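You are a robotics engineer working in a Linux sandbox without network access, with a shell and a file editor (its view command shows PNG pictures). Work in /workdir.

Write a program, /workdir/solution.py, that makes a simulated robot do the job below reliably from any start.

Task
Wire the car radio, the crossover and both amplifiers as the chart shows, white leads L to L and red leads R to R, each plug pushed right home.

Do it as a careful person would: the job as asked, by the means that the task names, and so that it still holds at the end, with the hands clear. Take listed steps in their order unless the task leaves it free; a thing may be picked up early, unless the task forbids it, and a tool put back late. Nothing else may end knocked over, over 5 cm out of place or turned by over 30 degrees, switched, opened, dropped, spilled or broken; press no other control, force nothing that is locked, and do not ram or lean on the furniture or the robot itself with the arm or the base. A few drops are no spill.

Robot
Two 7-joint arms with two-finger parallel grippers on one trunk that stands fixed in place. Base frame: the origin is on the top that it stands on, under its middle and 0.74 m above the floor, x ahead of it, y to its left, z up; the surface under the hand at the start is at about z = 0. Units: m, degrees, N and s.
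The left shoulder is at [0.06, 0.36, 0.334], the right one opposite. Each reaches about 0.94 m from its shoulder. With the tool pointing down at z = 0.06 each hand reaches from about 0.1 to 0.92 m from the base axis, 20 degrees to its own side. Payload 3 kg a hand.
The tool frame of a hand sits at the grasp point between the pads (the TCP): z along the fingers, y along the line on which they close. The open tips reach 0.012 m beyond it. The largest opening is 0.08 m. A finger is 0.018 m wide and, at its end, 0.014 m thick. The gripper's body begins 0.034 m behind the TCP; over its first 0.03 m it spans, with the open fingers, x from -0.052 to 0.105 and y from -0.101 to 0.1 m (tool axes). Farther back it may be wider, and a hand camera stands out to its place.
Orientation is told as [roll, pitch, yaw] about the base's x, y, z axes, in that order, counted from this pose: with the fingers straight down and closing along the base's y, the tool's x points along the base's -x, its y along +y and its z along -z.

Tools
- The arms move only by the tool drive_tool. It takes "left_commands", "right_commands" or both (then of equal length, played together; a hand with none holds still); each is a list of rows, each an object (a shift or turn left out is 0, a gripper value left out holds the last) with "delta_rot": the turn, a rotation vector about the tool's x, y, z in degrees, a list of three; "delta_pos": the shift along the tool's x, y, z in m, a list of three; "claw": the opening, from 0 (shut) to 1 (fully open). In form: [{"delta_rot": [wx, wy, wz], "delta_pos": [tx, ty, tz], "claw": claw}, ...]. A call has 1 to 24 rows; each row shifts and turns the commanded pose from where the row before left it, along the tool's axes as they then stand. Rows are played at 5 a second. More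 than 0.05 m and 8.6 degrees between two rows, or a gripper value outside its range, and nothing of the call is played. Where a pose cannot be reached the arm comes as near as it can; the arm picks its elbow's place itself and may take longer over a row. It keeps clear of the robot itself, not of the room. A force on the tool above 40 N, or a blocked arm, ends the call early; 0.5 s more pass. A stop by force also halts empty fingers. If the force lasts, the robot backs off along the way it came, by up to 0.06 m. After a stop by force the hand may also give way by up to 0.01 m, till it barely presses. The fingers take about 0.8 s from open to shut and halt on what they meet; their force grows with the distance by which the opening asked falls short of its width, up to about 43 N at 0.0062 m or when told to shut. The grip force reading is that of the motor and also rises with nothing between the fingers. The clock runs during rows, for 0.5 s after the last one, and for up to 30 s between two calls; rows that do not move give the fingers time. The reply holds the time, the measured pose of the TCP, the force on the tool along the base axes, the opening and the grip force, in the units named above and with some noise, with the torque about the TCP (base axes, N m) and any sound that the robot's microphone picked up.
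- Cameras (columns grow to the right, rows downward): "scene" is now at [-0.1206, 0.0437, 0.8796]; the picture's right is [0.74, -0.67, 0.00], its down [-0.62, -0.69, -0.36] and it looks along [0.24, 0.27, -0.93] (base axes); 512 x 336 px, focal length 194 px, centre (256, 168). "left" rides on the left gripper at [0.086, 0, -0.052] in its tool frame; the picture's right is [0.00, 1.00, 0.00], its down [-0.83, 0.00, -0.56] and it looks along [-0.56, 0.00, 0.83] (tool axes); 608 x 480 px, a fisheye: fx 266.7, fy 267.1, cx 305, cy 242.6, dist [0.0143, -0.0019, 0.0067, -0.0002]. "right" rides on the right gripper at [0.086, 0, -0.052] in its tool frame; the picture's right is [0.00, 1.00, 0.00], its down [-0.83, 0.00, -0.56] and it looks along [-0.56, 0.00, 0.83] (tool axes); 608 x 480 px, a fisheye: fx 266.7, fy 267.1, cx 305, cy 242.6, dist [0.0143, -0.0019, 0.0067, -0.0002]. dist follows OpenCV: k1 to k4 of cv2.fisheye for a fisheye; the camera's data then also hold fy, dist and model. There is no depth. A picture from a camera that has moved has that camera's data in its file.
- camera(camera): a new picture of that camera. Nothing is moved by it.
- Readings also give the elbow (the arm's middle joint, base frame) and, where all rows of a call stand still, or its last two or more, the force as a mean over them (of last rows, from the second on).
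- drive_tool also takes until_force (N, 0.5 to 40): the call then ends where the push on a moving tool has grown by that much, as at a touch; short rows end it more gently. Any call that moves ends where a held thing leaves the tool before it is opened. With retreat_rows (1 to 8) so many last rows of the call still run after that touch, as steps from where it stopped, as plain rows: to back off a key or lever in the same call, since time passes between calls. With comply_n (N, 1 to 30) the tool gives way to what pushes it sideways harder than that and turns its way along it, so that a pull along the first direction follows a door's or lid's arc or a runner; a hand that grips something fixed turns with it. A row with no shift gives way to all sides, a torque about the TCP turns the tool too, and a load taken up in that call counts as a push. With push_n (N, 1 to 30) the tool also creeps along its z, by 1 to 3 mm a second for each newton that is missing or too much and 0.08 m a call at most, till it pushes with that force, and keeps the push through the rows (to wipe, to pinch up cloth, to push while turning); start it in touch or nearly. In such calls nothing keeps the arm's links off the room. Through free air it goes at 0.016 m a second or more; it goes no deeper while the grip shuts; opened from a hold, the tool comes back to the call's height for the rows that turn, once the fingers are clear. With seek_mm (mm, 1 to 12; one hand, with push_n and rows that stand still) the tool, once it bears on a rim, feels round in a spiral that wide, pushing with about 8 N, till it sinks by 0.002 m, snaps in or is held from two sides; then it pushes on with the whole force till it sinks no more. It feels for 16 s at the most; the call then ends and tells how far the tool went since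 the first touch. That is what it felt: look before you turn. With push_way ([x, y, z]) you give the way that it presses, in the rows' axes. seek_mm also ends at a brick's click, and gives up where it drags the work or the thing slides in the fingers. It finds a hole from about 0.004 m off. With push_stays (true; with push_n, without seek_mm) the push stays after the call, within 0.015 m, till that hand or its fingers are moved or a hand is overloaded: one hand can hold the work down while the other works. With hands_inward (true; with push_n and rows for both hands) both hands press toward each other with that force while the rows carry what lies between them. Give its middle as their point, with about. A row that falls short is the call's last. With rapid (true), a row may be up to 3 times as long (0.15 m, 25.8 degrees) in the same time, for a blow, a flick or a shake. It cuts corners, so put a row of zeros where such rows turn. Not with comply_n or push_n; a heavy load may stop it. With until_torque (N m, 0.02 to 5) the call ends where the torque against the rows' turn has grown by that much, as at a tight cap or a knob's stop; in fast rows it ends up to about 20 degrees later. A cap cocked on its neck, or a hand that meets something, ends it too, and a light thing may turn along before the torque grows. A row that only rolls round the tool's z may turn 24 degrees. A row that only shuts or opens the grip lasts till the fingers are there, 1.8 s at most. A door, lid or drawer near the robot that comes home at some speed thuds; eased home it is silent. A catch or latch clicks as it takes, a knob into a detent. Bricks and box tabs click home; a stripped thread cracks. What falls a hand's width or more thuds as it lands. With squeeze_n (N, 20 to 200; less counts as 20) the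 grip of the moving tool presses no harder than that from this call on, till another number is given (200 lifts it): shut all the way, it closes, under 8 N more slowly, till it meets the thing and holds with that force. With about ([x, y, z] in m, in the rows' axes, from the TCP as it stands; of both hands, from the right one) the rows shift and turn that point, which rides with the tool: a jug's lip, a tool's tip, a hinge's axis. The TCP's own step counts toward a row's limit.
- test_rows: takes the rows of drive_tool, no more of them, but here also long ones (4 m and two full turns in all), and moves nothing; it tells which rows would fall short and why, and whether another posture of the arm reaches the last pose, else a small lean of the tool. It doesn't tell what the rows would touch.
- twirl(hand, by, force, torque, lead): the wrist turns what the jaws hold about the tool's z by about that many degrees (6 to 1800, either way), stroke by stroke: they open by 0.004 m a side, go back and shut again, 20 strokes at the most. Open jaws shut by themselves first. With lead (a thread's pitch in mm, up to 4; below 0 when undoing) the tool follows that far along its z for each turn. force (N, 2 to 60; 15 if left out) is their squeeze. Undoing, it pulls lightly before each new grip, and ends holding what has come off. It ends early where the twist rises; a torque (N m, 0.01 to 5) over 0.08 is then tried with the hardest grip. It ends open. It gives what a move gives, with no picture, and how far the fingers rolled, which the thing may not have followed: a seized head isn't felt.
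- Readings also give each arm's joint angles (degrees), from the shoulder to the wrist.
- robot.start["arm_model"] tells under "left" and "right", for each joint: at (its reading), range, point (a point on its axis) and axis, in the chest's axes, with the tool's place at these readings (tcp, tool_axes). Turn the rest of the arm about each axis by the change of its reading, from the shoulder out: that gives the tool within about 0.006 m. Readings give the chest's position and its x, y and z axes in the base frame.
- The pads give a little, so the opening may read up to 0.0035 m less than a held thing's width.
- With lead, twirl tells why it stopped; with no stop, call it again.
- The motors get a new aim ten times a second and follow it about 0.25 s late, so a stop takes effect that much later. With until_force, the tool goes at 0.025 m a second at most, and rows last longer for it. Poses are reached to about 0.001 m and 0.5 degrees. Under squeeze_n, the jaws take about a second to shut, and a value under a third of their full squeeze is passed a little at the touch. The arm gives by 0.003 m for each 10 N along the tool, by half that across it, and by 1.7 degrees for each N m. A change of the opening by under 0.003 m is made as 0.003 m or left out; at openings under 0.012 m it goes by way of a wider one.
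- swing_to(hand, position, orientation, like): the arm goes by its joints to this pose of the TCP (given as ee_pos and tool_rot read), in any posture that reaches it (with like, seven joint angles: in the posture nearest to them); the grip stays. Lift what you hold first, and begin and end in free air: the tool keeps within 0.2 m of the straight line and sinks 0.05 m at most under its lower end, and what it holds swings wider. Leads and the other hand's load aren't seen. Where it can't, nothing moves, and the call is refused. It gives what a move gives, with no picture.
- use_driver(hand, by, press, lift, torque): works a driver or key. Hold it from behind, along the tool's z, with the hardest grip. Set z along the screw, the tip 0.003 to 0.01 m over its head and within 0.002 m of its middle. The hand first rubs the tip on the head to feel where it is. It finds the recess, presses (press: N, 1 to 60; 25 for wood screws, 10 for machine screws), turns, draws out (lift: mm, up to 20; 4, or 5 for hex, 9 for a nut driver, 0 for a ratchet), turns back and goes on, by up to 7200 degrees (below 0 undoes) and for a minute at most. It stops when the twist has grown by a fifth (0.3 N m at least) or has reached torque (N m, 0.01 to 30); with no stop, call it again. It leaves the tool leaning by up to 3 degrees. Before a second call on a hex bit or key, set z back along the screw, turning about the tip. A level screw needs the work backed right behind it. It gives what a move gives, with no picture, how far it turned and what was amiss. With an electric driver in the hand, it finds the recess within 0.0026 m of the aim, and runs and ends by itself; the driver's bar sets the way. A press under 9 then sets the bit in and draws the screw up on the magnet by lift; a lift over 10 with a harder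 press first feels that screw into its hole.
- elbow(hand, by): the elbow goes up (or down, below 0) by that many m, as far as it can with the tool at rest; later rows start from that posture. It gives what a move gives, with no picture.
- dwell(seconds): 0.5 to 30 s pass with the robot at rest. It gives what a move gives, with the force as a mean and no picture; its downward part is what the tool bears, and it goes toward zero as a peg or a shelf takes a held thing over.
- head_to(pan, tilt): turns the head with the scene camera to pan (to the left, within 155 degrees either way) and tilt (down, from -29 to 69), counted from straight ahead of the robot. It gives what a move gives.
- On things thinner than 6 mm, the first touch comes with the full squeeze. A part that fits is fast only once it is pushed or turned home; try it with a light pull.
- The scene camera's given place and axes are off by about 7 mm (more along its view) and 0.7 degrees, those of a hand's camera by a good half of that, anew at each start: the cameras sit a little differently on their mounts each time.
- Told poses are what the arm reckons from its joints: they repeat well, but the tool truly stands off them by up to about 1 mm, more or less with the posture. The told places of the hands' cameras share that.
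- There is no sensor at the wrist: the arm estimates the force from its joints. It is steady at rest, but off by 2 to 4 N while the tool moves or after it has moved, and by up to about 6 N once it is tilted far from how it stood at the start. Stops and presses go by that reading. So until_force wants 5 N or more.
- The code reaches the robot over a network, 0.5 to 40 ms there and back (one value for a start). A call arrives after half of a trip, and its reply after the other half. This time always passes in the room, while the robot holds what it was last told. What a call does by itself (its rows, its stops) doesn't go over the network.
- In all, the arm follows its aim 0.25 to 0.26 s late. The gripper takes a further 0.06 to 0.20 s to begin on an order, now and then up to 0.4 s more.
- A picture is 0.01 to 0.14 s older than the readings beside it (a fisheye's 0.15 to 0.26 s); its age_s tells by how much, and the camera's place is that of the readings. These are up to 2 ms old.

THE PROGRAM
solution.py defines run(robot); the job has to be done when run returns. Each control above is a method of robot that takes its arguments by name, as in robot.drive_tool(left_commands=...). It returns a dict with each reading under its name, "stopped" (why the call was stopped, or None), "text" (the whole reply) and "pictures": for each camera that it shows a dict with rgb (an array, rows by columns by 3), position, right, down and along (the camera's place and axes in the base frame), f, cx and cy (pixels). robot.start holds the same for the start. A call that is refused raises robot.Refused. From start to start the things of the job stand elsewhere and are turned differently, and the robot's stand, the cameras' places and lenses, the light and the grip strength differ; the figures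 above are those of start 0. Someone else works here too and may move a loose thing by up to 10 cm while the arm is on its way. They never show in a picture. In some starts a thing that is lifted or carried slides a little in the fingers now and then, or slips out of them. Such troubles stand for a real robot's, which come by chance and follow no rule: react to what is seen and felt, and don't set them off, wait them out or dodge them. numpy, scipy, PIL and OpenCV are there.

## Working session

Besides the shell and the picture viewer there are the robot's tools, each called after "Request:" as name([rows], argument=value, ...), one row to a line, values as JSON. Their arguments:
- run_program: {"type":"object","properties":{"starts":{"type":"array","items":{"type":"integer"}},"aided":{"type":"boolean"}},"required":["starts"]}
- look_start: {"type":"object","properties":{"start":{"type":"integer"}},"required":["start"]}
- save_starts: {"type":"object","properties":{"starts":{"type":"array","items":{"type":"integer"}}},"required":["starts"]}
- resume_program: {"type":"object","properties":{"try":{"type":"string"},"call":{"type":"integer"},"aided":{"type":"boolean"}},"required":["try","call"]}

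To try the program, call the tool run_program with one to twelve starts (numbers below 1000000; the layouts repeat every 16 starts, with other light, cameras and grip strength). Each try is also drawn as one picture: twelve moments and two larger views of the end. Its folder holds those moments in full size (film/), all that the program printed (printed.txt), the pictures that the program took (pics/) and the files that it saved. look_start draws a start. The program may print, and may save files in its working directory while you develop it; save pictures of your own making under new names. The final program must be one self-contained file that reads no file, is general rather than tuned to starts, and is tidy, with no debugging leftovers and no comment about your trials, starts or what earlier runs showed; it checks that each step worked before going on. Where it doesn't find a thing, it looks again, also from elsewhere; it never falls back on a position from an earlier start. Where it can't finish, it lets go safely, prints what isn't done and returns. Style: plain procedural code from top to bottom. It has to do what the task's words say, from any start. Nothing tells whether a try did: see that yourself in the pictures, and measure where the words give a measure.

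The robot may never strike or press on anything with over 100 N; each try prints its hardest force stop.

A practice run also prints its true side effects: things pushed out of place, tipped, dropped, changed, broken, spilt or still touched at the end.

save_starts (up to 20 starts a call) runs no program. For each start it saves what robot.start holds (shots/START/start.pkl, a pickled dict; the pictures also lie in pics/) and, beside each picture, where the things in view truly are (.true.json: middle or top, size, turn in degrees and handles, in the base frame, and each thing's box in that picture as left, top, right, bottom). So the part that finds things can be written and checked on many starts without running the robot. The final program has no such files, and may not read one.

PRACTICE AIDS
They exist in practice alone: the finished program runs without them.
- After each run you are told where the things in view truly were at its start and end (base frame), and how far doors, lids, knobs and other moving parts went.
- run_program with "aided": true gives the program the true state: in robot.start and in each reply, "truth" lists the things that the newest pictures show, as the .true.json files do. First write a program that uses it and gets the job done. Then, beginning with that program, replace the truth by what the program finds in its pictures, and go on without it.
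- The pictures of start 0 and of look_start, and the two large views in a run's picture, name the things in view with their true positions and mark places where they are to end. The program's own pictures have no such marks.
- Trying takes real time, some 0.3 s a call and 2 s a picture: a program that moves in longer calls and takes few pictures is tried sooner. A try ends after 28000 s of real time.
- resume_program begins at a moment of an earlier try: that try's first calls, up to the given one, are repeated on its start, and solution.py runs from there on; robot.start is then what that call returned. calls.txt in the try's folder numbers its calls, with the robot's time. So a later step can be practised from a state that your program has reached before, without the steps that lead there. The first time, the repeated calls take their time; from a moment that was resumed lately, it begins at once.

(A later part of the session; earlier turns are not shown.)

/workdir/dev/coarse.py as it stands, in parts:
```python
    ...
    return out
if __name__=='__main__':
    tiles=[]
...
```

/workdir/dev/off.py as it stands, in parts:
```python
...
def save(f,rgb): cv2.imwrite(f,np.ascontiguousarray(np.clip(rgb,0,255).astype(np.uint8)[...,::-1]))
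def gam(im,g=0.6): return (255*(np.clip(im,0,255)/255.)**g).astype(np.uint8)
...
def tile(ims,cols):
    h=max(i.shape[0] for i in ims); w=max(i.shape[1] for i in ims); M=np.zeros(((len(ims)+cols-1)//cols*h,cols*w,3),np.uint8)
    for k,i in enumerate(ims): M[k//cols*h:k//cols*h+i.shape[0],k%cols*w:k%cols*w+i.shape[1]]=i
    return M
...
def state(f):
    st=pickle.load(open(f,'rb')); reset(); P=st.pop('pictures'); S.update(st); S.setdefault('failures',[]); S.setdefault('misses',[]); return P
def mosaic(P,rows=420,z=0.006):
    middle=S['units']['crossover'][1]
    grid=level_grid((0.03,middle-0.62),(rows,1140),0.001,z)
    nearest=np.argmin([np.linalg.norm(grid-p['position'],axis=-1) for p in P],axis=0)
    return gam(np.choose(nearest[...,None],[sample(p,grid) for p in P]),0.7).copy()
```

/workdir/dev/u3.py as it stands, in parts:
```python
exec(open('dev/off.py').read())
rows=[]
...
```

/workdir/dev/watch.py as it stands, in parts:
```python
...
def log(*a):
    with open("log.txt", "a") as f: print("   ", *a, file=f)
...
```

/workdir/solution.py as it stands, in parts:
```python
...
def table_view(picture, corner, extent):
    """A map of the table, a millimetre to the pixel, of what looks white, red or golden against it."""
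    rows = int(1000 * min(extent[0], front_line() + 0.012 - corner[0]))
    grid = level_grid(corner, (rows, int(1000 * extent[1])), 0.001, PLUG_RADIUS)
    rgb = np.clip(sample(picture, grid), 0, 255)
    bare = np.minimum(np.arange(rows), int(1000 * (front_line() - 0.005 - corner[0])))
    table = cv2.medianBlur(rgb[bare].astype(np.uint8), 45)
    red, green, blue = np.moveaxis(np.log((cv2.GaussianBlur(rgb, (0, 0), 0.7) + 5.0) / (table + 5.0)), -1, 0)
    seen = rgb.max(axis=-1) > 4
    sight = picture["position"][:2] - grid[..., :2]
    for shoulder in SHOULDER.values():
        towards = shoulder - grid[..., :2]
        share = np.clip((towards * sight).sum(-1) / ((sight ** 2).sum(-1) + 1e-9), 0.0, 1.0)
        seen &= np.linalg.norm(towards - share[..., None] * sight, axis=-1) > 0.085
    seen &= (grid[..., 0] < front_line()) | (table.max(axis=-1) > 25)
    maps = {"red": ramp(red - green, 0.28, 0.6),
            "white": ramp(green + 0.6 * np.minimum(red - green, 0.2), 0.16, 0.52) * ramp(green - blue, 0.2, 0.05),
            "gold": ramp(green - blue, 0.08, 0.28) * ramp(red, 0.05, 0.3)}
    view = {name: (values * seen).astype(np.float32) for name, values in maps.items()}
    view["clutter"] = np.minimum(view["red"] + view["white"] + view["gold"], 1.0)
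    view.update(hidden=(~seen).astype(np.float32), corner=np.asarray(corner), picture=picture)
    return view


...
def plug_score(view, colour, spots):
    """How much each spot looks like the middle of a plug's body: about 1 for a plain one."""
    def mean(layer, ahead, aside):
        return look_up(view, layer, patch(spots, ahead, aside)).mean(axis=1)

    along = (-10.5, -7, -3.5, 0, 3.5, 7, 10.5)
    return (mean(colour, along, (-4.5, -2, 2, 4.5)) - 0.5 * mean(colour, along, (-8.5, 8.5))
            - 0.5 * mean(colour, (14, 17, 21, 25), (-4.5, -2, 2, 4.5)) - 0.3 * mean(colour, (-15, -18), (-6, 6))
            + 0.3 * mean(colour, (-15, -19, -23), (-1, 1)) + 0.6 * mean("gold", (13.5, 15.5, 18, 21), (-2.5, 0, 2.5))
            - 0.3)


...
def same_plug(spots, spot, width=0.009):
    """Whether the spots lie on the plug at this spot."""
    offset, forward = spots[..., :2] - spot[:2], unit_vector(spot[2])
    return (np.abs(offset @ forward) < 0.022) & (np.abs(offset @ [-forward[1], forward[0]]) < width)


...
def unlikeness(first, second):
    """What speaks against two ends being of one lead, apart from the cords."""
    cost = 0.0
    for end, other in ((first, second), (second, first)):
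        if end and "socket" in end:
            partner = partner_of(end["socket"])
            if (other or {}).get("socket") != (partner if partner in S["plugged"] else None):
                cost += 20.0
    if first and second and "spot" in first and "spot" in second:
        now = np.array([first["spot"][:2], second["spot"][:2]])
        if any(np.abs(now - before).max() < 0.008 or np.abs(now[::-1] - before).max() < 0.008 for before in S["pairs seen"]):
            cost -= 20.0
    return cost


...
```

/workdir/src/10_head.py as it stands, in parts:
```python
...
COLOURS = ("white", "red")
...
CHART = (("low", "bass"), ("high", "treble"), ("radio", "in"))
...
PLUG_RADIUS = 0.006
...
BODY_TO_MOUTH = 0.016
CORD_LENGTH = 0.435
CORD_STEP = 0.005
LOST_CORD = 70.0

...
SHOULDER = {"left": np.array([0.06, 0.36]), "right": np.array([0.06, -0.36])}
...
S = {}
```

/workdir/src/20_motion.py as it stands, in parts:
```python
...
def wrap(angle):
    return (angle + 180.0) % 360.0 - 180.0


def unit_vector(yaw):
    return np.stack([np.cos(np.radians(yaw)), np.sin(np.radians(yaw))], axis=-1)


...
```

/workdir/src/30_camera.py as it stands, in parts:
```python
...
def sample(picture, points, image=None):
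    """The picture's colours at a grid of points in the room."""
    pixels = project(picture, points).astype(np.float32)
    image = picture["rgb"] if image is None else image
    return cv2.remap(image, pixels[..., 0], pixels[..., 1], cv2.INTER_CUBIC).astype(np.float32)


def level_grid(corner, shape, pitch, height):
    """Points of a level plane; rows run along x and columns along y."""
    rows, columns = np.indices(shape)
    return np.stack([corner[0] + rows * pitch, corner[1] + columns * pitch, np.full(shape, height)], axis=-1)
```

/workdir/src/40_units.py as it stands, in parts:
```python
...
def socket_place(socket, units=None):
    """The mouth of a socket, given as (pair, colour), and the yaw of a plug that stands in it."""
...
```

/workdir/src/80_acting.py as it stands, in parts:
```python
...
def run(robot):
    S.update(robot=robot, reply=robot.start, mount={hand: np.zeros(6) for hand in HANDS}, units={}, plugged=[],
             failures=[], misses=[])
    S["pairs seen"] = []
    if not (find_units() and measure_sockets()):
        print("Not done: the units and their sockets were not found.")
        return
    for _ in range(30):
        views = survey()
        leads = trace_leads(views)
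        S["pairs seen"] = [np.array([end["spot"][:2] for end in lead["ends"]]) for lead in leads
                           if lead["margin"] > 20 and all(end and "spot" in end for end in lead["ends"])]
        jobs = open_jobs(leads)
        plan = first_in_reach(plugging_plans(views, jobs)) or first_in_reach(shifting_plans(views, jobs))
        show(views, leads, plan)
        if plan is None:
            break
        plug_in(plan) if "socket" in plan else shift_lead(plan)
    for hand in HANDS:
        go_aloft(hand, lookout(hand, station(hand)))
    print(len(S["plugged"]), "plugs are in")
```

View /workdir/tmp/a.png

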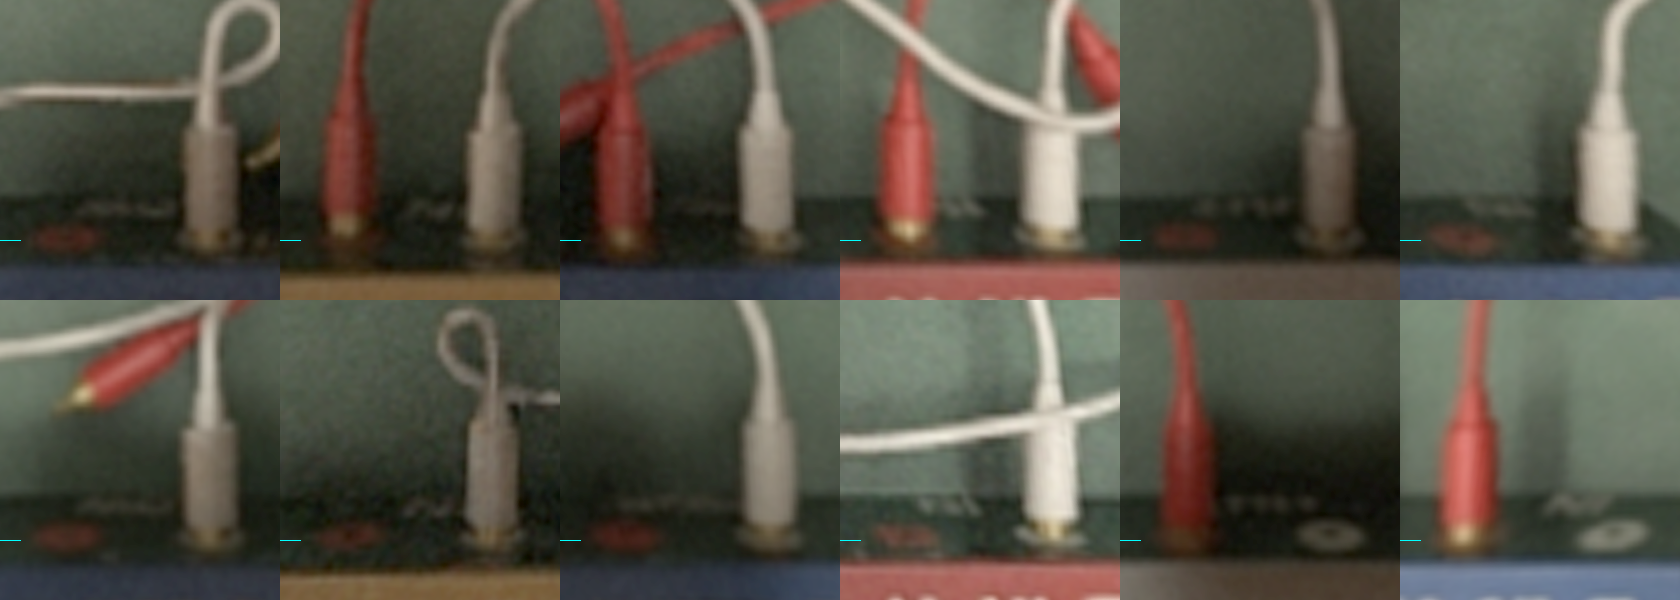

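```bash
cd /workdir && cp -r src src_v1 && cat > src/50_leads.py <<'EOF'


# ---------------------------------------------------------------- maps of the table

def ramp(values, low, high):
    return np.clip((values - low) / (high - low), 0.0, 1.0)


def front_line():
    return min(unit[0] for unit in S["units"].values())


def table_view(picture, corner, extent):
    """A map of the table, a millimetre to the pixel, of what looks white, red or golden against it."""
    rows = int(1000 * min(extent[0], front_line() + 0.012 - corner[0]))
    grid = level_grid(corner, (rows, int(1000 * extent[1])), 0.001, PLUG_RADIUS)
    rgb = np.clip(sample(picture, grid), 0, 255)
    bare = np.minimum(np.arange(rows), int(1000 * (front_line() - 0.005 - corner[0])))
    table = cv2.medianBlur(rgb[bare].astype(np.uint8), 45)
    red, green, blue = np.moveaxis(np.log((cv2.GaussianBlur(rgb, (0, 0), 0.7) + 5.0) / (table + 5.0)), -1, 0)
    seen = rgb.max(axis=-1) > 4
    sight = picture["position"][:2] - grid[..., :2]
    for shoulder in SHOULDER.values():
        towards = shoulder - grid[..., :2]
        share = np.clip((towards * sight).sum(-1) / ((sight ** 2).sum(-1) + 1e-9), 0.0, 1.0)
        seen &= np.linalg.norm(towards - share[..., None] * sight, axis=-1) > 0.085
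    seen &= (grid[..., 0] < front_line()) | (table.max(axis=-1) > 25)
    maps = {"red": ramp(red - green, 0.28, 0.6),
            "white": ramp(green + 0.6 * np.minimum(red - green, 0.2), 0.16, 0.52) * ramp(green - blue, 0.2, 0.05),
            "gold": ramp(green - blue, 0.08, 0.28) * ramp(red, 0.05, 0.3),
            "weight": (0.3 / np.linalg.norm(grid - picture["position"], axis=-1)) ** 3}
    view = {name: (values * seen).astype(np.float32) for name, values in maps.items()}
    view["clutter"] = np.minimum(view["red"] + view["white"] + view["gold"], 1.0)
    view.update(corner=np.asarray(corner), camera=picture["position"], picture=picture)
    return view


def read_map(image, corner, points):
    """The values of a map at these points."""
    cells = ((points[..., :2] - corner) * 1000.0).astype(np.float32)
    flat = cells.reshape(-1, cells.shape[-2], 2)
    values = [cv2.remap(image, part[..., 1], part[..., 0], cv2.INTER_LINEAR)
              for part in np.split(flat, range(30000, len(flat), 30000))]
    return np.concatenate(values).reshape(cells.shape[:-1])


def look_up(view, layer, points):
    """What one of the view's maps shows along the lines of sight through these points in the room."""
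    camera = view["camera"]
    return read_map(view[layer], view["corner"], camera + (points - camera) * (camera[2] - PLUG_RADIUS) / (camera[2] - points[..., 2:]))


def level_map(views, layer, height):
    """A map of how far all views agree that there is something of this layer at this height."""
    total, weight = 0.02, 0.05
    for view in views:
        scale = (view["camera"][2] - PLUG_RADIUS) / (view["camera"][2] - height)
        row, column = (view["camera"][:2] - view["corner"]) * 1000.0 * (1.0 - scale)
        values, weights = (cv2.warpAffine(view[name], np.array([[scale, 0, column], [0, scale, row]]), view[name].shape[::-1],
                                          flags=cv2.INTER_LINEAR | cv2.WARP_INVERSE_MAP) for name in (layer, "weight"))
        total, weight = total + values * weights, weight + weights
    return total / weight


def patch(spots, ahead, aside):
    """For each spot the points that lie so many millimetres ahead of it and beside it."""
    ahead, aside = (0.001 * values.ravel() for values in np.meshgrid(ahead, aside))
    forward = unit_vector(spots[:, 3])[:, None]
    points = np.repeat(spots[:, None, :3], len(ahead), axis=1)
    points[..., :2] += forward * ahead[:, None] + forward[..., ::-1] * [-1, 1] * aside[:, None]
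    return points


# ---------------------------------------------------------------- finding the plugs

def plug_score(view, colour, spots):
    """How much each spot looks like the middle of a plug's body: about 1 for a plain one."""
    def mean(layer, ahead, aside):
        return look_up(view, layer, patch(spots, ahead, aside)).mean(axis=1)

    along = (-10.5, -7, -3.5, 0, 3.5, 7, 10.5)
    return (mean(colour, along, (-4.5, -2, 2, 4.5)) - 0.5 * mean(colour, along, (-8.5, 8.5))
            - 0.5 * mean(colour, (14, 17, 21, 25), (-4.5, -2, 2, 4.5)) - 0.3 * mean(colour, (-15, -18), (-6, 6))
            + 0.3 * mean(colour, (-15, -19, -23), (-1, 1)) + 0.6 * mean("gold", (13.5, 15.5, 18, 21), (-2.5, 0, 2.5))
            - 0.3)


def joint_score(views, colour, spots):
    """The plug score over all views, in which the near ones count most."""
    weights = [look_up(view, "weight", spots[:, None, :3])[:, 0] for view in views]
    return sum(weight * plug_score(view, colour, spots) for view, weight in zip(views, weights)) / (sum(weights) + 0.01)


def settled(views, colour, spot, rise):
    """The spot close to this one that looks most like a plug, and its score."""
    steps = np.array(list(itertools.product(range(-2, 3), range(-2, 3), (-rise, 0.0, rise) if rise else (0.0,), range(-2, 3))))
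    for size in (1.0, 0.4):
        near = spot + size * steps * [0.0007, 0.0007, 1.0, 3.0]
        scores = joint_score(views, colour, near)
        spot = near[scores.argmax()]
    return spot, scores.max()


def same_plug(spots, spot):
    """Whether the spots lie on the plug at this spot."""
    offset = spots[..., :2] - spot[:2]
    return ((np.abs(offset @ unit_vector(spot[3])) < 0.022) & (np.abs(offset @ unit_vector(spot[3] + 90.0)) < 0.009)
            & (np.abs(spots[..., 2] - spot[2]) < 0.014))


def plugs_in_view(view, colour):
    """The spots at which one view shows a plug, taken to lie on the table."""
    thick = np.argwhere(cv2.GaussianBlur(view[colour], (0, 0), 3.5)[::2, ::2] > 0.62) * 0.002 + view["corner"]
    spots = np.column_stack([np.repeat(thick, 30, axis=0), np.full(30 * len(thick), PLUG_RADIUS),
                             np.tile(np.arange(0.0, 360.0, 12.0), len(thick))])
    scores = plug_score(view, colour, spots) if len(spots) else np.zeros(0)
    found = []
    while len(scores) and scores.max() > 0.35:
        found.append(spots[scores.argmax()])
        scores[same_plug(spots, found[-1])] = 0.0
    return found


def on_sight_line(view, spot, heights):
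    """The spots at these heights that the view shows in the same place as this one."""
    shares = (view["camera"][2] - heights) / (view["camera"][2] - spot[2])
    return np.column_stack([view["camera"] + shares[:, None] * (spot[:3] - view["camera"]), np.full(len(heights), spot[3])])


def standing_spot(socket):
    """The spot of a plug that is home in this socket."""
    place, yaw = socket_place(socket)
    return np.array([*(place[:2] - BODY_TO_MOUTH * unit_vector(yaw)), place[2], yaw])


def loose_plugs(views, colour):
    """The spots of the plugs of this colour that are not in a socket, the plainest first."""
    found = []
    heights = np.arange(PLUG_RADIUS, 0.065, 0.002)
    for view in views:
        for spot in plugs_in_view(view, colour):
            if abs(spot[1] - view["camera"][1]) < 0.40:
                line = on_sight_line(view, spot, heights)
                found.append(settled(views, colour, line[(joint_score(views, colour, line) - 3.0 * heights).argmax()], 0.002))
    standing = [standing_spot(socket) for socket in S["plugged"] if socket[1] == colour]
    plugs = list(standing)
    for spot, score in sorted(found, key=lambda item: -item[1]):
        if score > 0.33 and not any(same_plug(spot, other) for other in plugs):
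            plugs.append(spot)
    return plugs[len(standing):6]


def seat_gap(views, socket):
    """How far the plug in this socket stands out beyond home, or None if there is none in it."""
    spot, colour = standing_spot(socket), socket[1]
    body = patch(spot[None], range(-14, -1, 2), (-4, -2, 2, 4))
    weights = [look_up(view, "weight", body).mean() for view in views]
    if sum(weight * look_up(view, colour, body).mean() for view, weight in zip(views, weights)) < 0.5 * sum(weights):
        return None
    along, edges = np.arange(-4.0, 20.0, 0.25), 0.0
    for view, weight in zip(views, weights):
        strip = sample(view["picture"], patch(spot[None], along, (-3, -1, 1, 3)).reshape(4, -1, 3)).mean(axis=0)
        signal = strip[:, 0] - strip[:, 1] if colour == "red" else strip[:, 2]
        edges = edges + weight ** 2 * np.correlate(signal, [1.0] * 12 + [-1.0] * 12) / (np.median(signal[:40]) + 5.0)
    return 0.001 * (13.5 - along[12 + edges.argmax()])


# ---------------------------------------------------------------- tracing the cords

def cord_costs(views, colour):
    """For every height a map of what it costs a cord of this colour to run through a place."""
    other = COLOURS[colour == COLOURS[0]]
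    for view in views:
        view["likely"] = cv2.GaussianBlur(np.maximum(view[colour], 0.55 * view[other]), (0, 0), 1.0)
    return np.array([2.0 * ramp(level_map(views, "likely", height), 0.8, 0.0) ** 1.5 + 2.0 * height for height in CORD_HEIGHTS])


def follow_cord(costs, corner, start):
    """Beam search along a cord: for every step the likeliest ends, their costs and their parents."""
    turns, rises = (values.ravel() for values in np.meshgrid([0.0, 3, -3, 7, -7, 12, -12, 20, -20], [0, -1, 1]))
    level_step = CORD_HEIGHTS[1] - CORD_HEIGHTS[0]
    strides = np.sqrt(CORD_STEP ** 2 - (0.7 * rises * level_step) ** 2)
    ends, totals, bends, steps = start[None], np.zeros(1), np.zeros(1), []
    for _ in range(int(1.15 * CORD_LENGTH / CORD_STEP)):
        yaws = ends[:, 3:] + turns
        grown = np.column_stack([(ends[:, None, :2] + strides[:, None] * unit_vector(yaws)).reshape(-1, 2),
                                 np.clip(ends[:, 2:3] + rises * level_step, CORD_HEIGHTS[0], CORD_HEIGHTS[-1]).ravel(), yaws.ravel()])
        cells = np.rint((grown[:, [2, 0, 1]] - [CORD_HEIGHTS[0], *corner]) / [level_step, 0.001, 0.001]).astype(int)
        seen = costs.ravel()[np.ravel_multi_index(cells.T, costs.shape, mode="clip")]
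        sums = seen + (totals[:, None] + 0.12 * (turns / 15) ** 2 + 0.25 * ((turns - bends[:, None]) / 10) ** 2 + 0.1 * np.abs(rises)).ravel()
        order = np.argsort(sums)[:3000]
        kept = order[np.sort(np.unique(np.floor(grown[order] / [0.003, 0.002, 0.005, 9.0]) @ [1e8, 1e5, 1e3, 1.0], return_index=True)[1])[:500]]
        ends, totals, bends = grown[kept], sums[kept], turns[kept % len(turns)]
        steps.append((ends, totals, kept // len(turns)))
    return steps


def cord_path(steps, last, index):
    path = []
    for ends, _, parents in steps[last::-1]:
        path.append(ends[index])
        index = parents[index]
    return np.array(path[::-1])


def cord_start(spot):
    """Where the cord leaves the plug at this spot, and its heading there."""
    return np.array([*(spot[:2] - 0.018 * unit_vector(spot[3])), spot[2], spot[3] + 180.0])


def cord_links(costs, corner, ends):
    """For pairs of these ends the likeliest cord between them, as (cost, path from the first to the second).

    Each end is also given as much of its cord as is plain to see.
    """
    links = {}
    for first, end in enumerate(ends):
        steps = follow_cord(costs, corner, cord_start(end["spot"]))
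        sure = [step for step, (_, totals, _) in enumerate(steps[:int(CORD_LENGTH / CORD_STEP)]) if totals[0] < 6 + 0.35 * step]
        end["cord"] = cord_path(steps, max(sure, default=0), 0)
        for second, other in enumerate(ends):
            goal = cord_start(other["spot"])
            for step in range(int(0.8 * CORD_LENGTH / CORD_STEP), len(steps) * (second != first)):
                tips, totals, _ = steps[step]
                sums = (totals + (((tips[:, :3] - goal[:3]) / [0.004, 0.004, 0.008]) ** 2).sum(axis=1)
                        + (wrap(tips[:, 3] - goal[3] + 180.0) / 20) ** 2 + (((step + 1) * CORD_STEP - CORD_LENGTH) / 0.012) ** 2)
                if sums.min() < links.get((first, second), (LOST_CORD,))[0]:
                    path = cord_path(steps, step, sums.argmin())
                    links[first, second] = sums.min(), path
                    links[second, first] = sums.min(), path[::-1] + [0.0, 0.0, 0.0, 180.0]
    return links


def pairings(items):
    if not items:
        yield []
    for k in range(1, len(items)):
        for rest in pairings(items[1:k] + items[k + 1:]):
            yield [(items[0], items[k])] + rest


def partner_of(socket):
    return next((link[link[0] == socket[0]], socket[1]) for link in CHART if socket[0] in link)


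def unlikeness(first, second):
    """What speaks against two ends being of one lead, apart from the cords."""
    cost = 0.0
    for end, other in ((first, second), (second, first)):
        if end and end["socket"]:
            partner = partner_of(end["socket"])
            if (other and other["socket"]) != (partner if partner in S["plugged"] else None):
                cost += 20.0
    if first and second:
        now = np.array([first["spot"][:2], second["spot"][:2]])
        if any(np.abs(now - before).max() < 0.008 or np.abs(now[::-1] - before).max() < 0.008 for before in S["pairs seen"]):
            cost -= 20.0
    return cost


def trace_leads(views):
    """The leads, each with its two ends. An end has a spot, a cord and perhaps a socket; it is None if it was not seen."""
    leads = []
    for colour in COLOURS:
        ends = [{"spot": standing_spot(socket), "socket": socket} for socket in S["plugged"] if socket[1] == colour]
        ends += [{"spot": spot, "socket": None} for spot in loose_plugs(views, colour)]
        links = cord_links(cord_costs(views, colour), views[0]["corner"], ends)
        ends += [None] * (6 - len(ends))
        ranked = sorted((sum(links.get(pair, (LOST_CORD,))[0] + unlikeness(ends[pair[0]], ends[pair[1]])
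                             for pair in pairs), pairs) for pairs in pairings(list(range(6))))
        for first, second in ranked[0][1]:
            for pair in ((first, second), (second, first)):
                if pair in links:
                    ends[pair[0]]["cord"] = links[pair][1]
            rival = min(cost for cost, pairs in ranked if (first, second) not in pairs)
            leads.append({"colour": colour, "ends": (ends[first], ends[second]), "margin": rival - ranked[0][0],
                          "cost": links.get((first, second), (LOST_CORD,))[0]})
    return leads
EOF
sed -i 's/^LOST_CORD = 70.0/CORD_HEIGHTS = np.arange(0.002, 0.069, 0.003)\nLOST_CORD = 80.0/' src/10_head.py
cat > dev/u4.py <<'EOF'
exec(open('dev/off.py').read())
def draw(im,leads,corner):
    px = lambda q: np.ascontiguousarray(np.round((np.asarray(q)[..., :2] - corner) * 1000).astype(np.int32)[..., ::-1])
    for k,lead in enumerate(leads):
        for end in lead['ends']:
            if end: 
                cv2.circle(im,tuple(px(end['spot'][:2]+0.03*unit_vector(end['spot'][3])).tolist()),3,[(0,0,255),(0,200,255),(255,0,255)][k%3],-1)
        for end in lead['ends'][:1] if lead['cost']<LOST_CORD else lead['ends']:
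            if end:
                for q in end['cord'][::2]:
                    h=min(q[2]/0.05,1); cv2.circle(im,tuple(px(q).tolist()),1+(q[2]>0.012),(int(255*h),int(255*h),int(255*(1-h))),-1)
if __name__=='__main__':
  ims=[]
  for f in sys.argv[1:]:
    P=state(f); S['pairs seen']=[]; middle=S['units']['crossover'][1]; t=time.time()
    views=[table_view(p,(0.03,middle-0.62),(0.4,1.14)) for p in P]
    gaps={s:seat_gap(views,s) for l in CHART for s in itertools.product(l,COLOURS)}
    S['plugged']=[s for s in gaps if gaps[s] is not None]
    leads=trace_leads(views)
    print(f[5:],'%.1fs'%(time.time()-t),' '.join('%s%d/%d'%(l['colour'][0],l['cost'],l['margin']) for l in leads),'| z',*['%d/%.1f'%(1000*e['spot'][2],joint_score(views,l['colour'],e['spot'][None])[0]) for l in leads for e in l['ends'] if e and not e['socket']],'|',*['%s%s:%.1f'%(s[0],s[1][0],1000*g) for s,g in gaps.items() if g is not None])
    im=mosaic(P); draw(im,leads,views[0]['corner']); cv2.putText(im,f[5:],(5,30),0,1,(255,255,0),2)
    ims.append(cv2.resize(im,None,fx=0.7,fy=0.7,interpolation=cv2.INTER_AREA))
  save('tmp/a.png',tile(ims,2))
EOF
python3 dev/u4.py runs/019_*/state01.pkl; python3 dev/u4.py runs/014_start3/state{05,09,12,15,21}.pkl runs/014_start11/state{11,17,20,24,29}.pkl
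```

```text
019_start10/state01.pkl 4.2s w6/143 w6/143 w9/143 r8/146 r4/146 r3/147 | z 9/1.1 9/1.1 8/1.0 8/1.0 9/1.0 9/1.0 8/1.2 9/1.0 7/1.0 7/1.0 6/1.0 8/1.0 |
019_start12/state01.pkl 4.2s w5/74 w8/71 w80/71 r8/145 r4/147 r6/145 | z 8/1.0 7/1.0 8/1.0 9/1.0 8/1.0 8/0.9 8/1.1 8/1.1 5/1.0 5/1.0 6/1.0 6/0.9 |
019_start15/state01.pkl 4.0s w5/147 w6/146 w6/146 r4/120 r35/118 r6/118 | z 8/1.0 8/1.0 14/1.0 13/1.0 11/1.0 10/0.8 12/1.1 13/1.0 8/1.0 8/1.0 10/1.0 10/0.9 |
019_start2/state01.pkl 4.4s w6/136 w4/138 w16/136 r4/144 r11/143 r5/143 | z 8/1.0 8/1.0 10/1.0 9/1.0 8/0.9 10/0.9 8/1.1 8/1.0 8/1.1 8/1.1 8/1.0 8/1.0 |
019_start5/state01.pkl 4.2s w6/73 w6/73 w80/73 r4/147 r5/146 r7/146 | z 9/1.1 10/1.1 8/1.0 8/1.0 9/0.9 10/0.5 8/1.0 9/1.0 8/1.0 8/1.0 5/1.0 3/0.8 |
019_start6/state01.pkl 4.3s w5/74 w5/74 w80/74 r6/148 r4/148 r3/149 | z 9/1.1 9/1.1 9/1.0 10/1.0 9/1.0 8/0.8 8/1.1 8/1.1 10/1.1 9/1.1 8/1.1 7/1.1 |
019_start7/state01.pkl 4.0s w6/133 w5/134 w19/133 r20/134 r5/134 r5/134 | z 11/1.1 10/1.0 10/1.1 9/1.0 8/1.0 8/1.0 10/1.1 10/1.1 8/1.1 8/1.1 7/1.1 6/1.0 |
019_start8/state01.pkl 4.1s w4/146 w5/145 w9/145 r8/71 r4/75 r80/71 | z 8/1.1 8/1.0 9/1.0 9/1.0 9/1.0 7/1.0 8/1.1 9/0.9 7/1.1 8/1.1 7/1.1 7/0.9 |
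014_start3/state05.pkl 3.2s w10/144 w4/145 w5/144 r6/185 r7/148 r4/148 | z 8/0.9 8/1.0 8/1.0 7/1.0 7/1.0 8/1.2 8/1.2 7/1.1 6/1.0 | lowr:1.5 bassr:0.8 highw:0.5
014_start3/state09.pkl 3.4s w80/114 w4/115 w5/114 r9/97 r11/97 r4/145 | z 8/1.0 7/1.0 8/1.0 8/1.0 6/0.5 8/1.1 14/0.6 | bassr:0.8 highw:0.8 highr:1.2 treblew:0.5 trebler:2.5
014_start3/state12.pkl 3.4s w37/42 w80/42 w39/80 r80/74 r15/94 r5/74 | z 6/1.0 7/0.9 10/0.9 4/0.4 4/0.6 3/0.4 | loww:1.2 bassr:1.0 highw:0.8 highr:1.8 treblew:0.5 trebler:2.8
014_start3/state15.pkl 3.6s w29/90 w80/39 w80/39 r5/74 r14/94 r80/74 | z 7/0.9 10/0.9 6/0.7 4/0.6 4/0.4 | loww:1.0 bassw:-0.2 bassr:3.5 highw:0.8 highr:1.5 treblew:0.2 trebler:2.5
014_start3/state21.pkl 3.8s w31/113 w80/113 w11/148 r5/112 r12/59 r41/59 | z 5/0.8 4/1.0 7/0.7 | loww:0.2 bassw:0.0 bassr:3.8 highw:0.0 highr:0.8 treblew:0.2 trebler:2.3 radiow:1.0 inw:0.5
014_start11/state11.pkl 3.4s w80/74 w8/131 w5/74 r8/70 r3/148 r8/70 | z 6/0.7 8/0.9 8/0.8 6/1.1 6/1.1 8/1.0 8/0.9 | loww:1.0 highw:0.8 treblew:0.5 radior:0.8 inr:1.2
014_start11/state17.pkl 3.7s w80/74 w9/130 w5/74 r8/71 r3/148 r7/71 | z 6/0.8 8/0.9 8/0.9 6/1.2 7/1.1 8/1.0 8/0.9 | loww:0.8 highw:0.8 treblew:0.5 radior:1.0 inr:1.2
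014_start11/state20.pkl 3.4s w49/145 w9/181 w5/145 r12/143 r7/188 r3/143 | z 8/0.9 8/0.9 6/1.0 6/1.1 7/1.1 | loww:0.8 bassw:0.8 highw:2.0 highr:1.2 treblew:2.3 radior:0.8 inr:1.2
014_start11/state24.pkl 3.2s w53/98 w7/98 w5/100 r10/146 r7/188 r3/146 | z 10/0.9 7/1.0 8/0.9 8/0.8 5/1.0 8/1.1 7/1.1 | bassw:1.0 highr:1.8 treblew:2.3 radior:0.8 inr:1.2
014_start11/state29.pkl 3.2s w43/93 w22/93 w5/110 r8/148 r8/188 r3/148 | z 9/0.9 6/1.0 8/0.9 8/0.8 8/0.9 7/1.1 8/1.1 | bassw:0.8 highr:2.0 treblew:2.3 radior:1.0 inr:1.0
```

View /workdir/tmp/a.png

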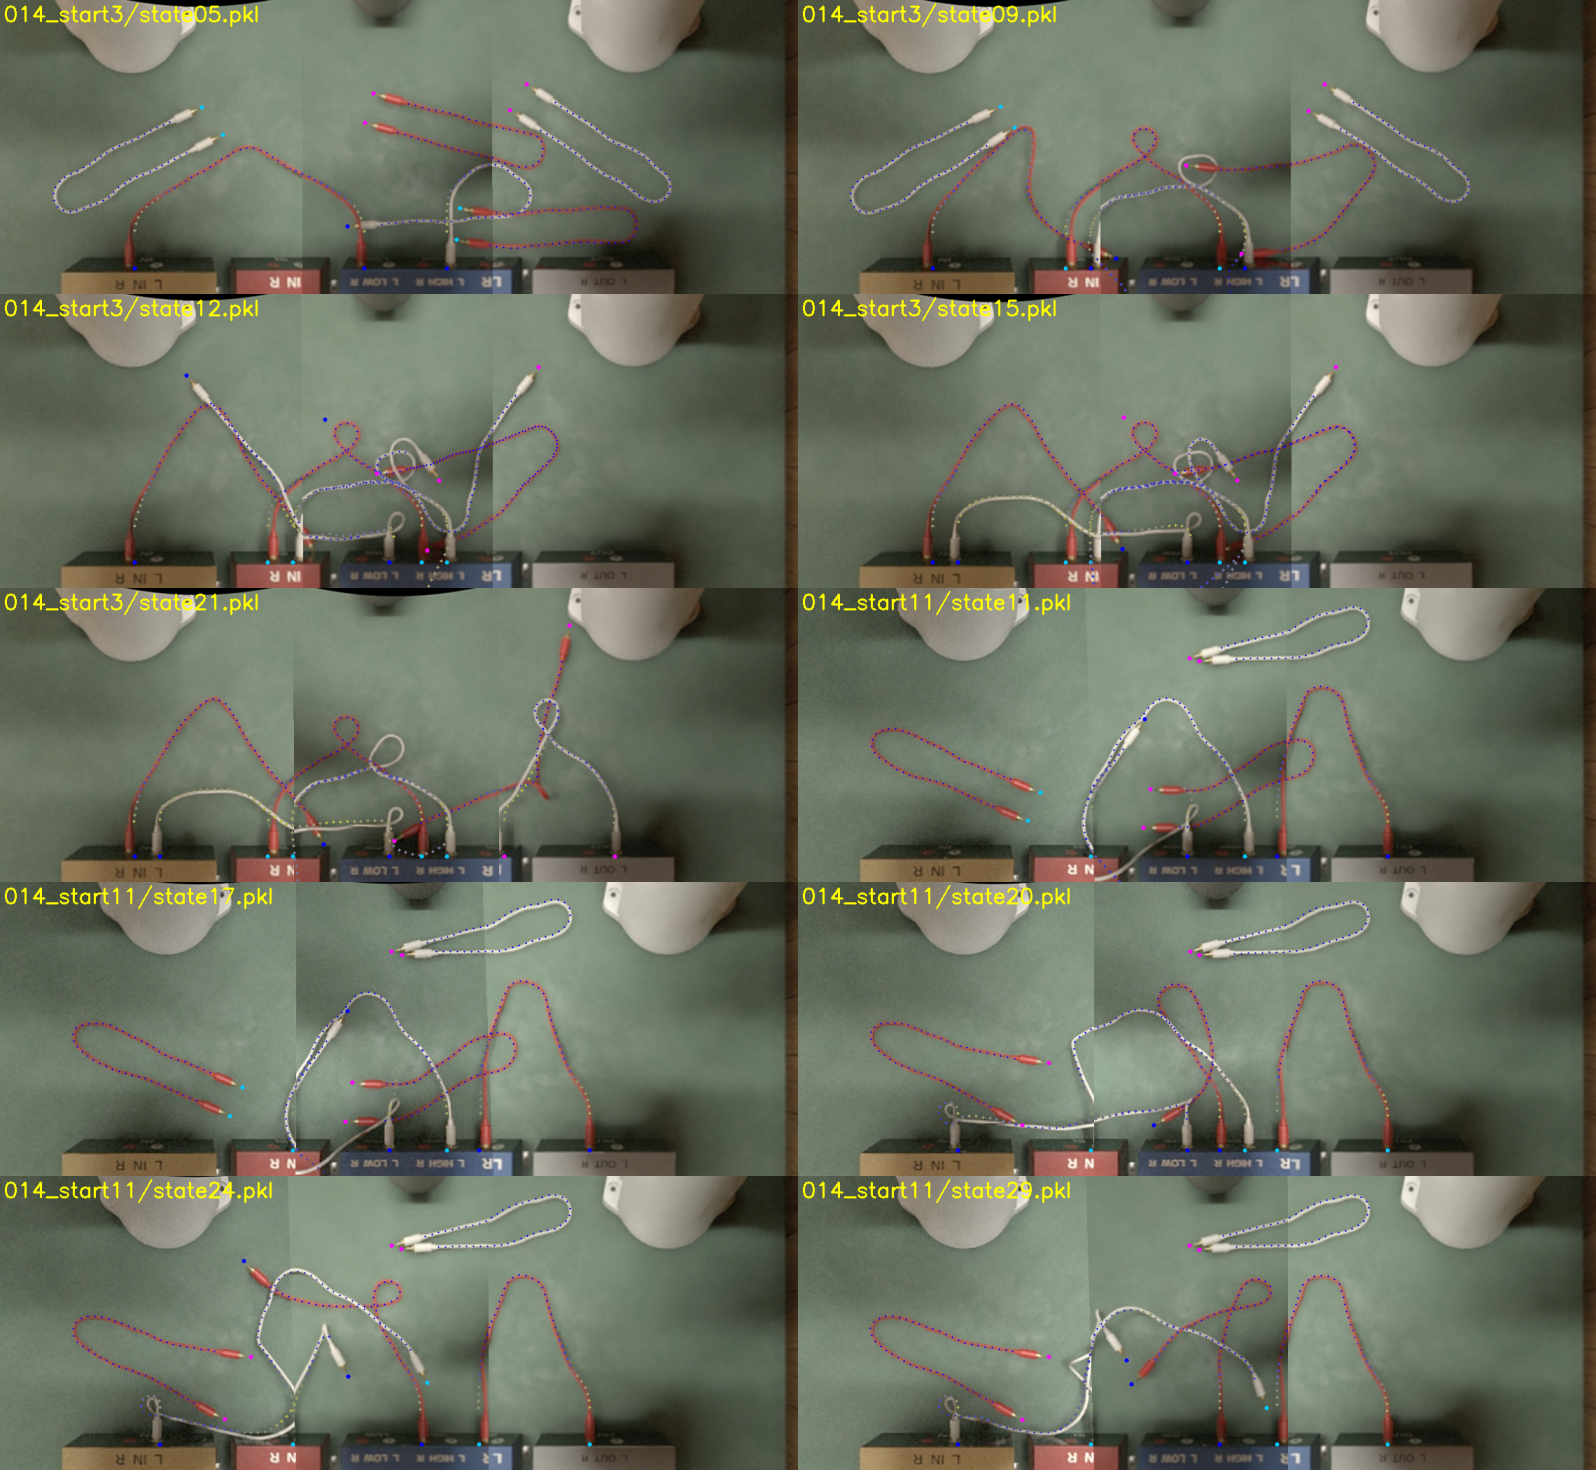

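```bash
cd /workdir && cat > dev/u5.py <<'EOF'
exec(open('dev/off.py').read())
ims=[]
for n,col,y0 in ((5,'white',440),(6,'white',420),(8,'red',100)):
    P=state(f'runs/019_start{n}/state01.pkl'); middle=S['units']['crossover'][1]
    views=[table_view(p,(0.03,middle-0.62),(0.4,1.14)) for p in P]
    C=cord_costs(views,col)
    for v in views:
        a=gam(sample(v['picture'],level_grid((0.31,middle-0.62+y0/1000),(101,330),0.001,0.006)),0.6)
        m=np.zeros_like(a); mm=v[col][280:381,y0:y0+330]; m[:len(mm)]=(255*mm)[...,None]
        ims.append(np.vstack([a,m]))
    m=np.zeros((202,330,3),np.uint8)
    for k in (0,1):
        mm=C[2*k][280:381,y0:y0+330]; m[101*k:101*k+len(mm)]=(255-120*mm)[...,None]
    ims.append(m)
save('tmp/a.png',tile(ims,5))
EOF
python3 dev/u5.py
```

```text
(no output)
```

View /workdir/tmp/a.png

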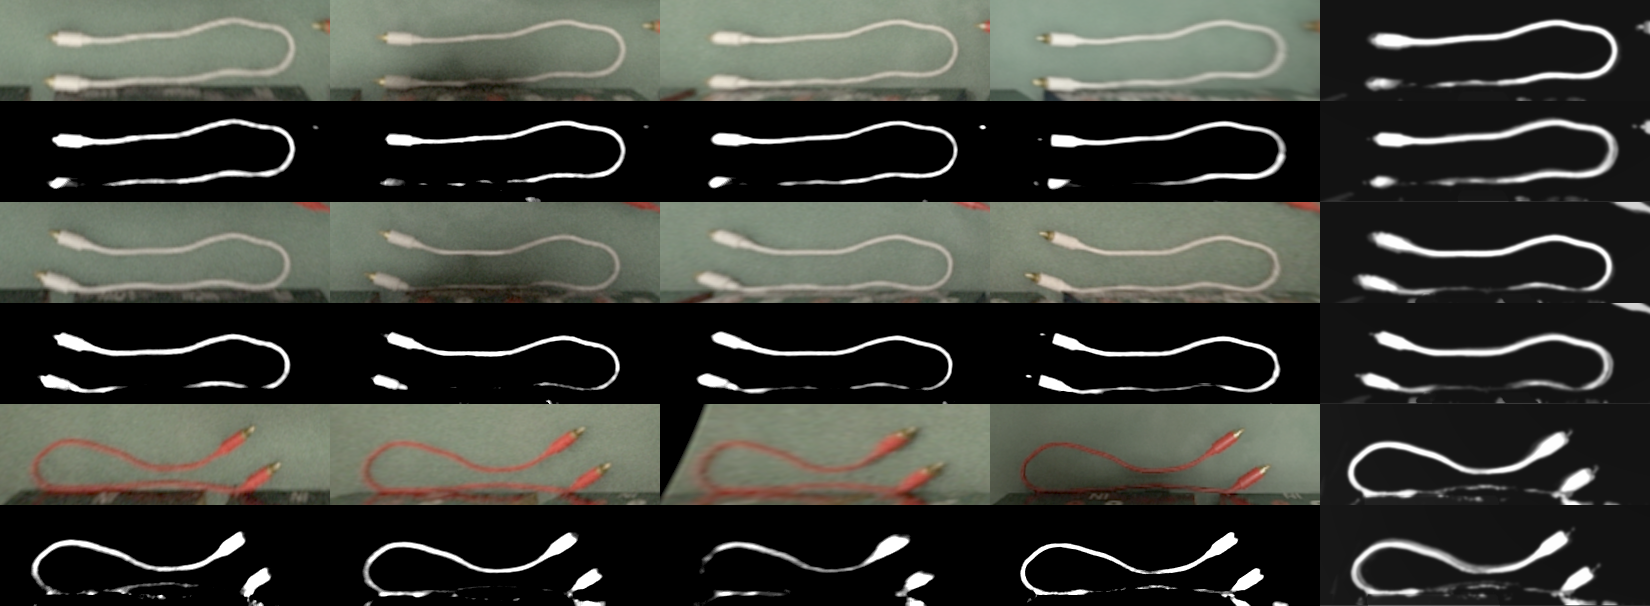

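```bash
cd /workdir && python3 - <<'EOF'
p='src/50_leads.py'; s=open(p).read()
s=s.replace('''    bare = np.minimum(np.arange(rows), int(1000 * (front_line() - 0.005 - corner[0])))
    table = cv2.medianBlur(rgb[bare].astype(np.uint8), 45)
''','''    bare = rgb[:int(1000 * (front_line() - 0.003 - corner[0]))].astype(np.uint8)
    table = cv2.medianBlur(np.pad(bare, ((0, 40), (0, 0), (0, 0)), mode="reflect"), 45)[:rows]
''')
open(p,'w').write(s)
EOF
python3 dev/u4.py runs/019_*/state01.pkl; python3 dev/u5.py
```

```text
019_start10/state01.pkl 3.9s w6/143 w6/143 w9/143 r7/147 r4/147 r3/148 | z 9/1.1 9/1.1 8/1.0 8/1.0 9/1.0 9/1.0 8/1.2 8/1.1 7/1.0 7/1.0 6/1.0 8/1.0 |
019_start12/state01.pkl 3.8s w5/74 w8/71 w80/71 r8/145 r4/147 r6/145 | z 8/1.0 7/1.0 8/1.0 9/1.0 8/1.0 8/0.9 8/1.1 8/1.1 5/1.0 5/1.0 6/1.0 4/1.0 |
019_start15/state01.pkl 4.0s w5/147 w6/145 w7/145 r4/144 r11/142 r6/142 | z 8/1.0 8/1.0 14/1.0 13/1.0 11/0.9 10/0.8 12/1.1 13/1.0 8/1.0 8/1.0 10/1.0 10/0.9 |
019_start2/state01.pkl 4.0s w6/133 w4/135 w19/133 r4/144 r11/143 r5/143 | z 8/1.0 8/1.0 10/1.0 9/1.0 8/0.9 10/0.9 8/1.1 8/1.0 8/1.1 8/1.1 8/1.0 8/1.0 |
019_start5/state01.pkl 4.0s w6/136 w6/136 w17/136 r4/147 r5/146 r7/146 | z 9/1.1 10/1.1 8/1.0 8/1.0 9/0.9 8/0.6 8/1.0 9/1.0 8/1.0 8/1.0 5/1.0 4/0.8 |
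019_start6/state01.pkl 4.1s w5/132 w5/131 w22/131 r6/149 r4/149 r3/149 | z 9/1.1 9/1.1 9/1.0 10/1.0 9/1.0 8/0.9 8/1.1 8/1.1 10/1.1 9/1.1 8/1.1 7/1.1 |
019_start7/state01.pkl 4.0s w6/142 w5/143 w11/142 r8/146 r5/146 r4/146 | z 11/1.1 10/1.0 10/1.1 9/1.0 8/1.0 8/1.0 10/1.1 10/1.1 8/1.1 8/1.1 7/1.1 6/1.0 |
019_start8/state01.pkl 4.4s w4/145 w5/144 w10/144 r7/140 r4/144 r11/140 | z 8/1.1 8/1.0 9/1.0 9/1.0 9/1.0 7/1.0 8/1.1 10/1.1 7/1.1 8/1.1 7/1.1 8/1.0 |
```

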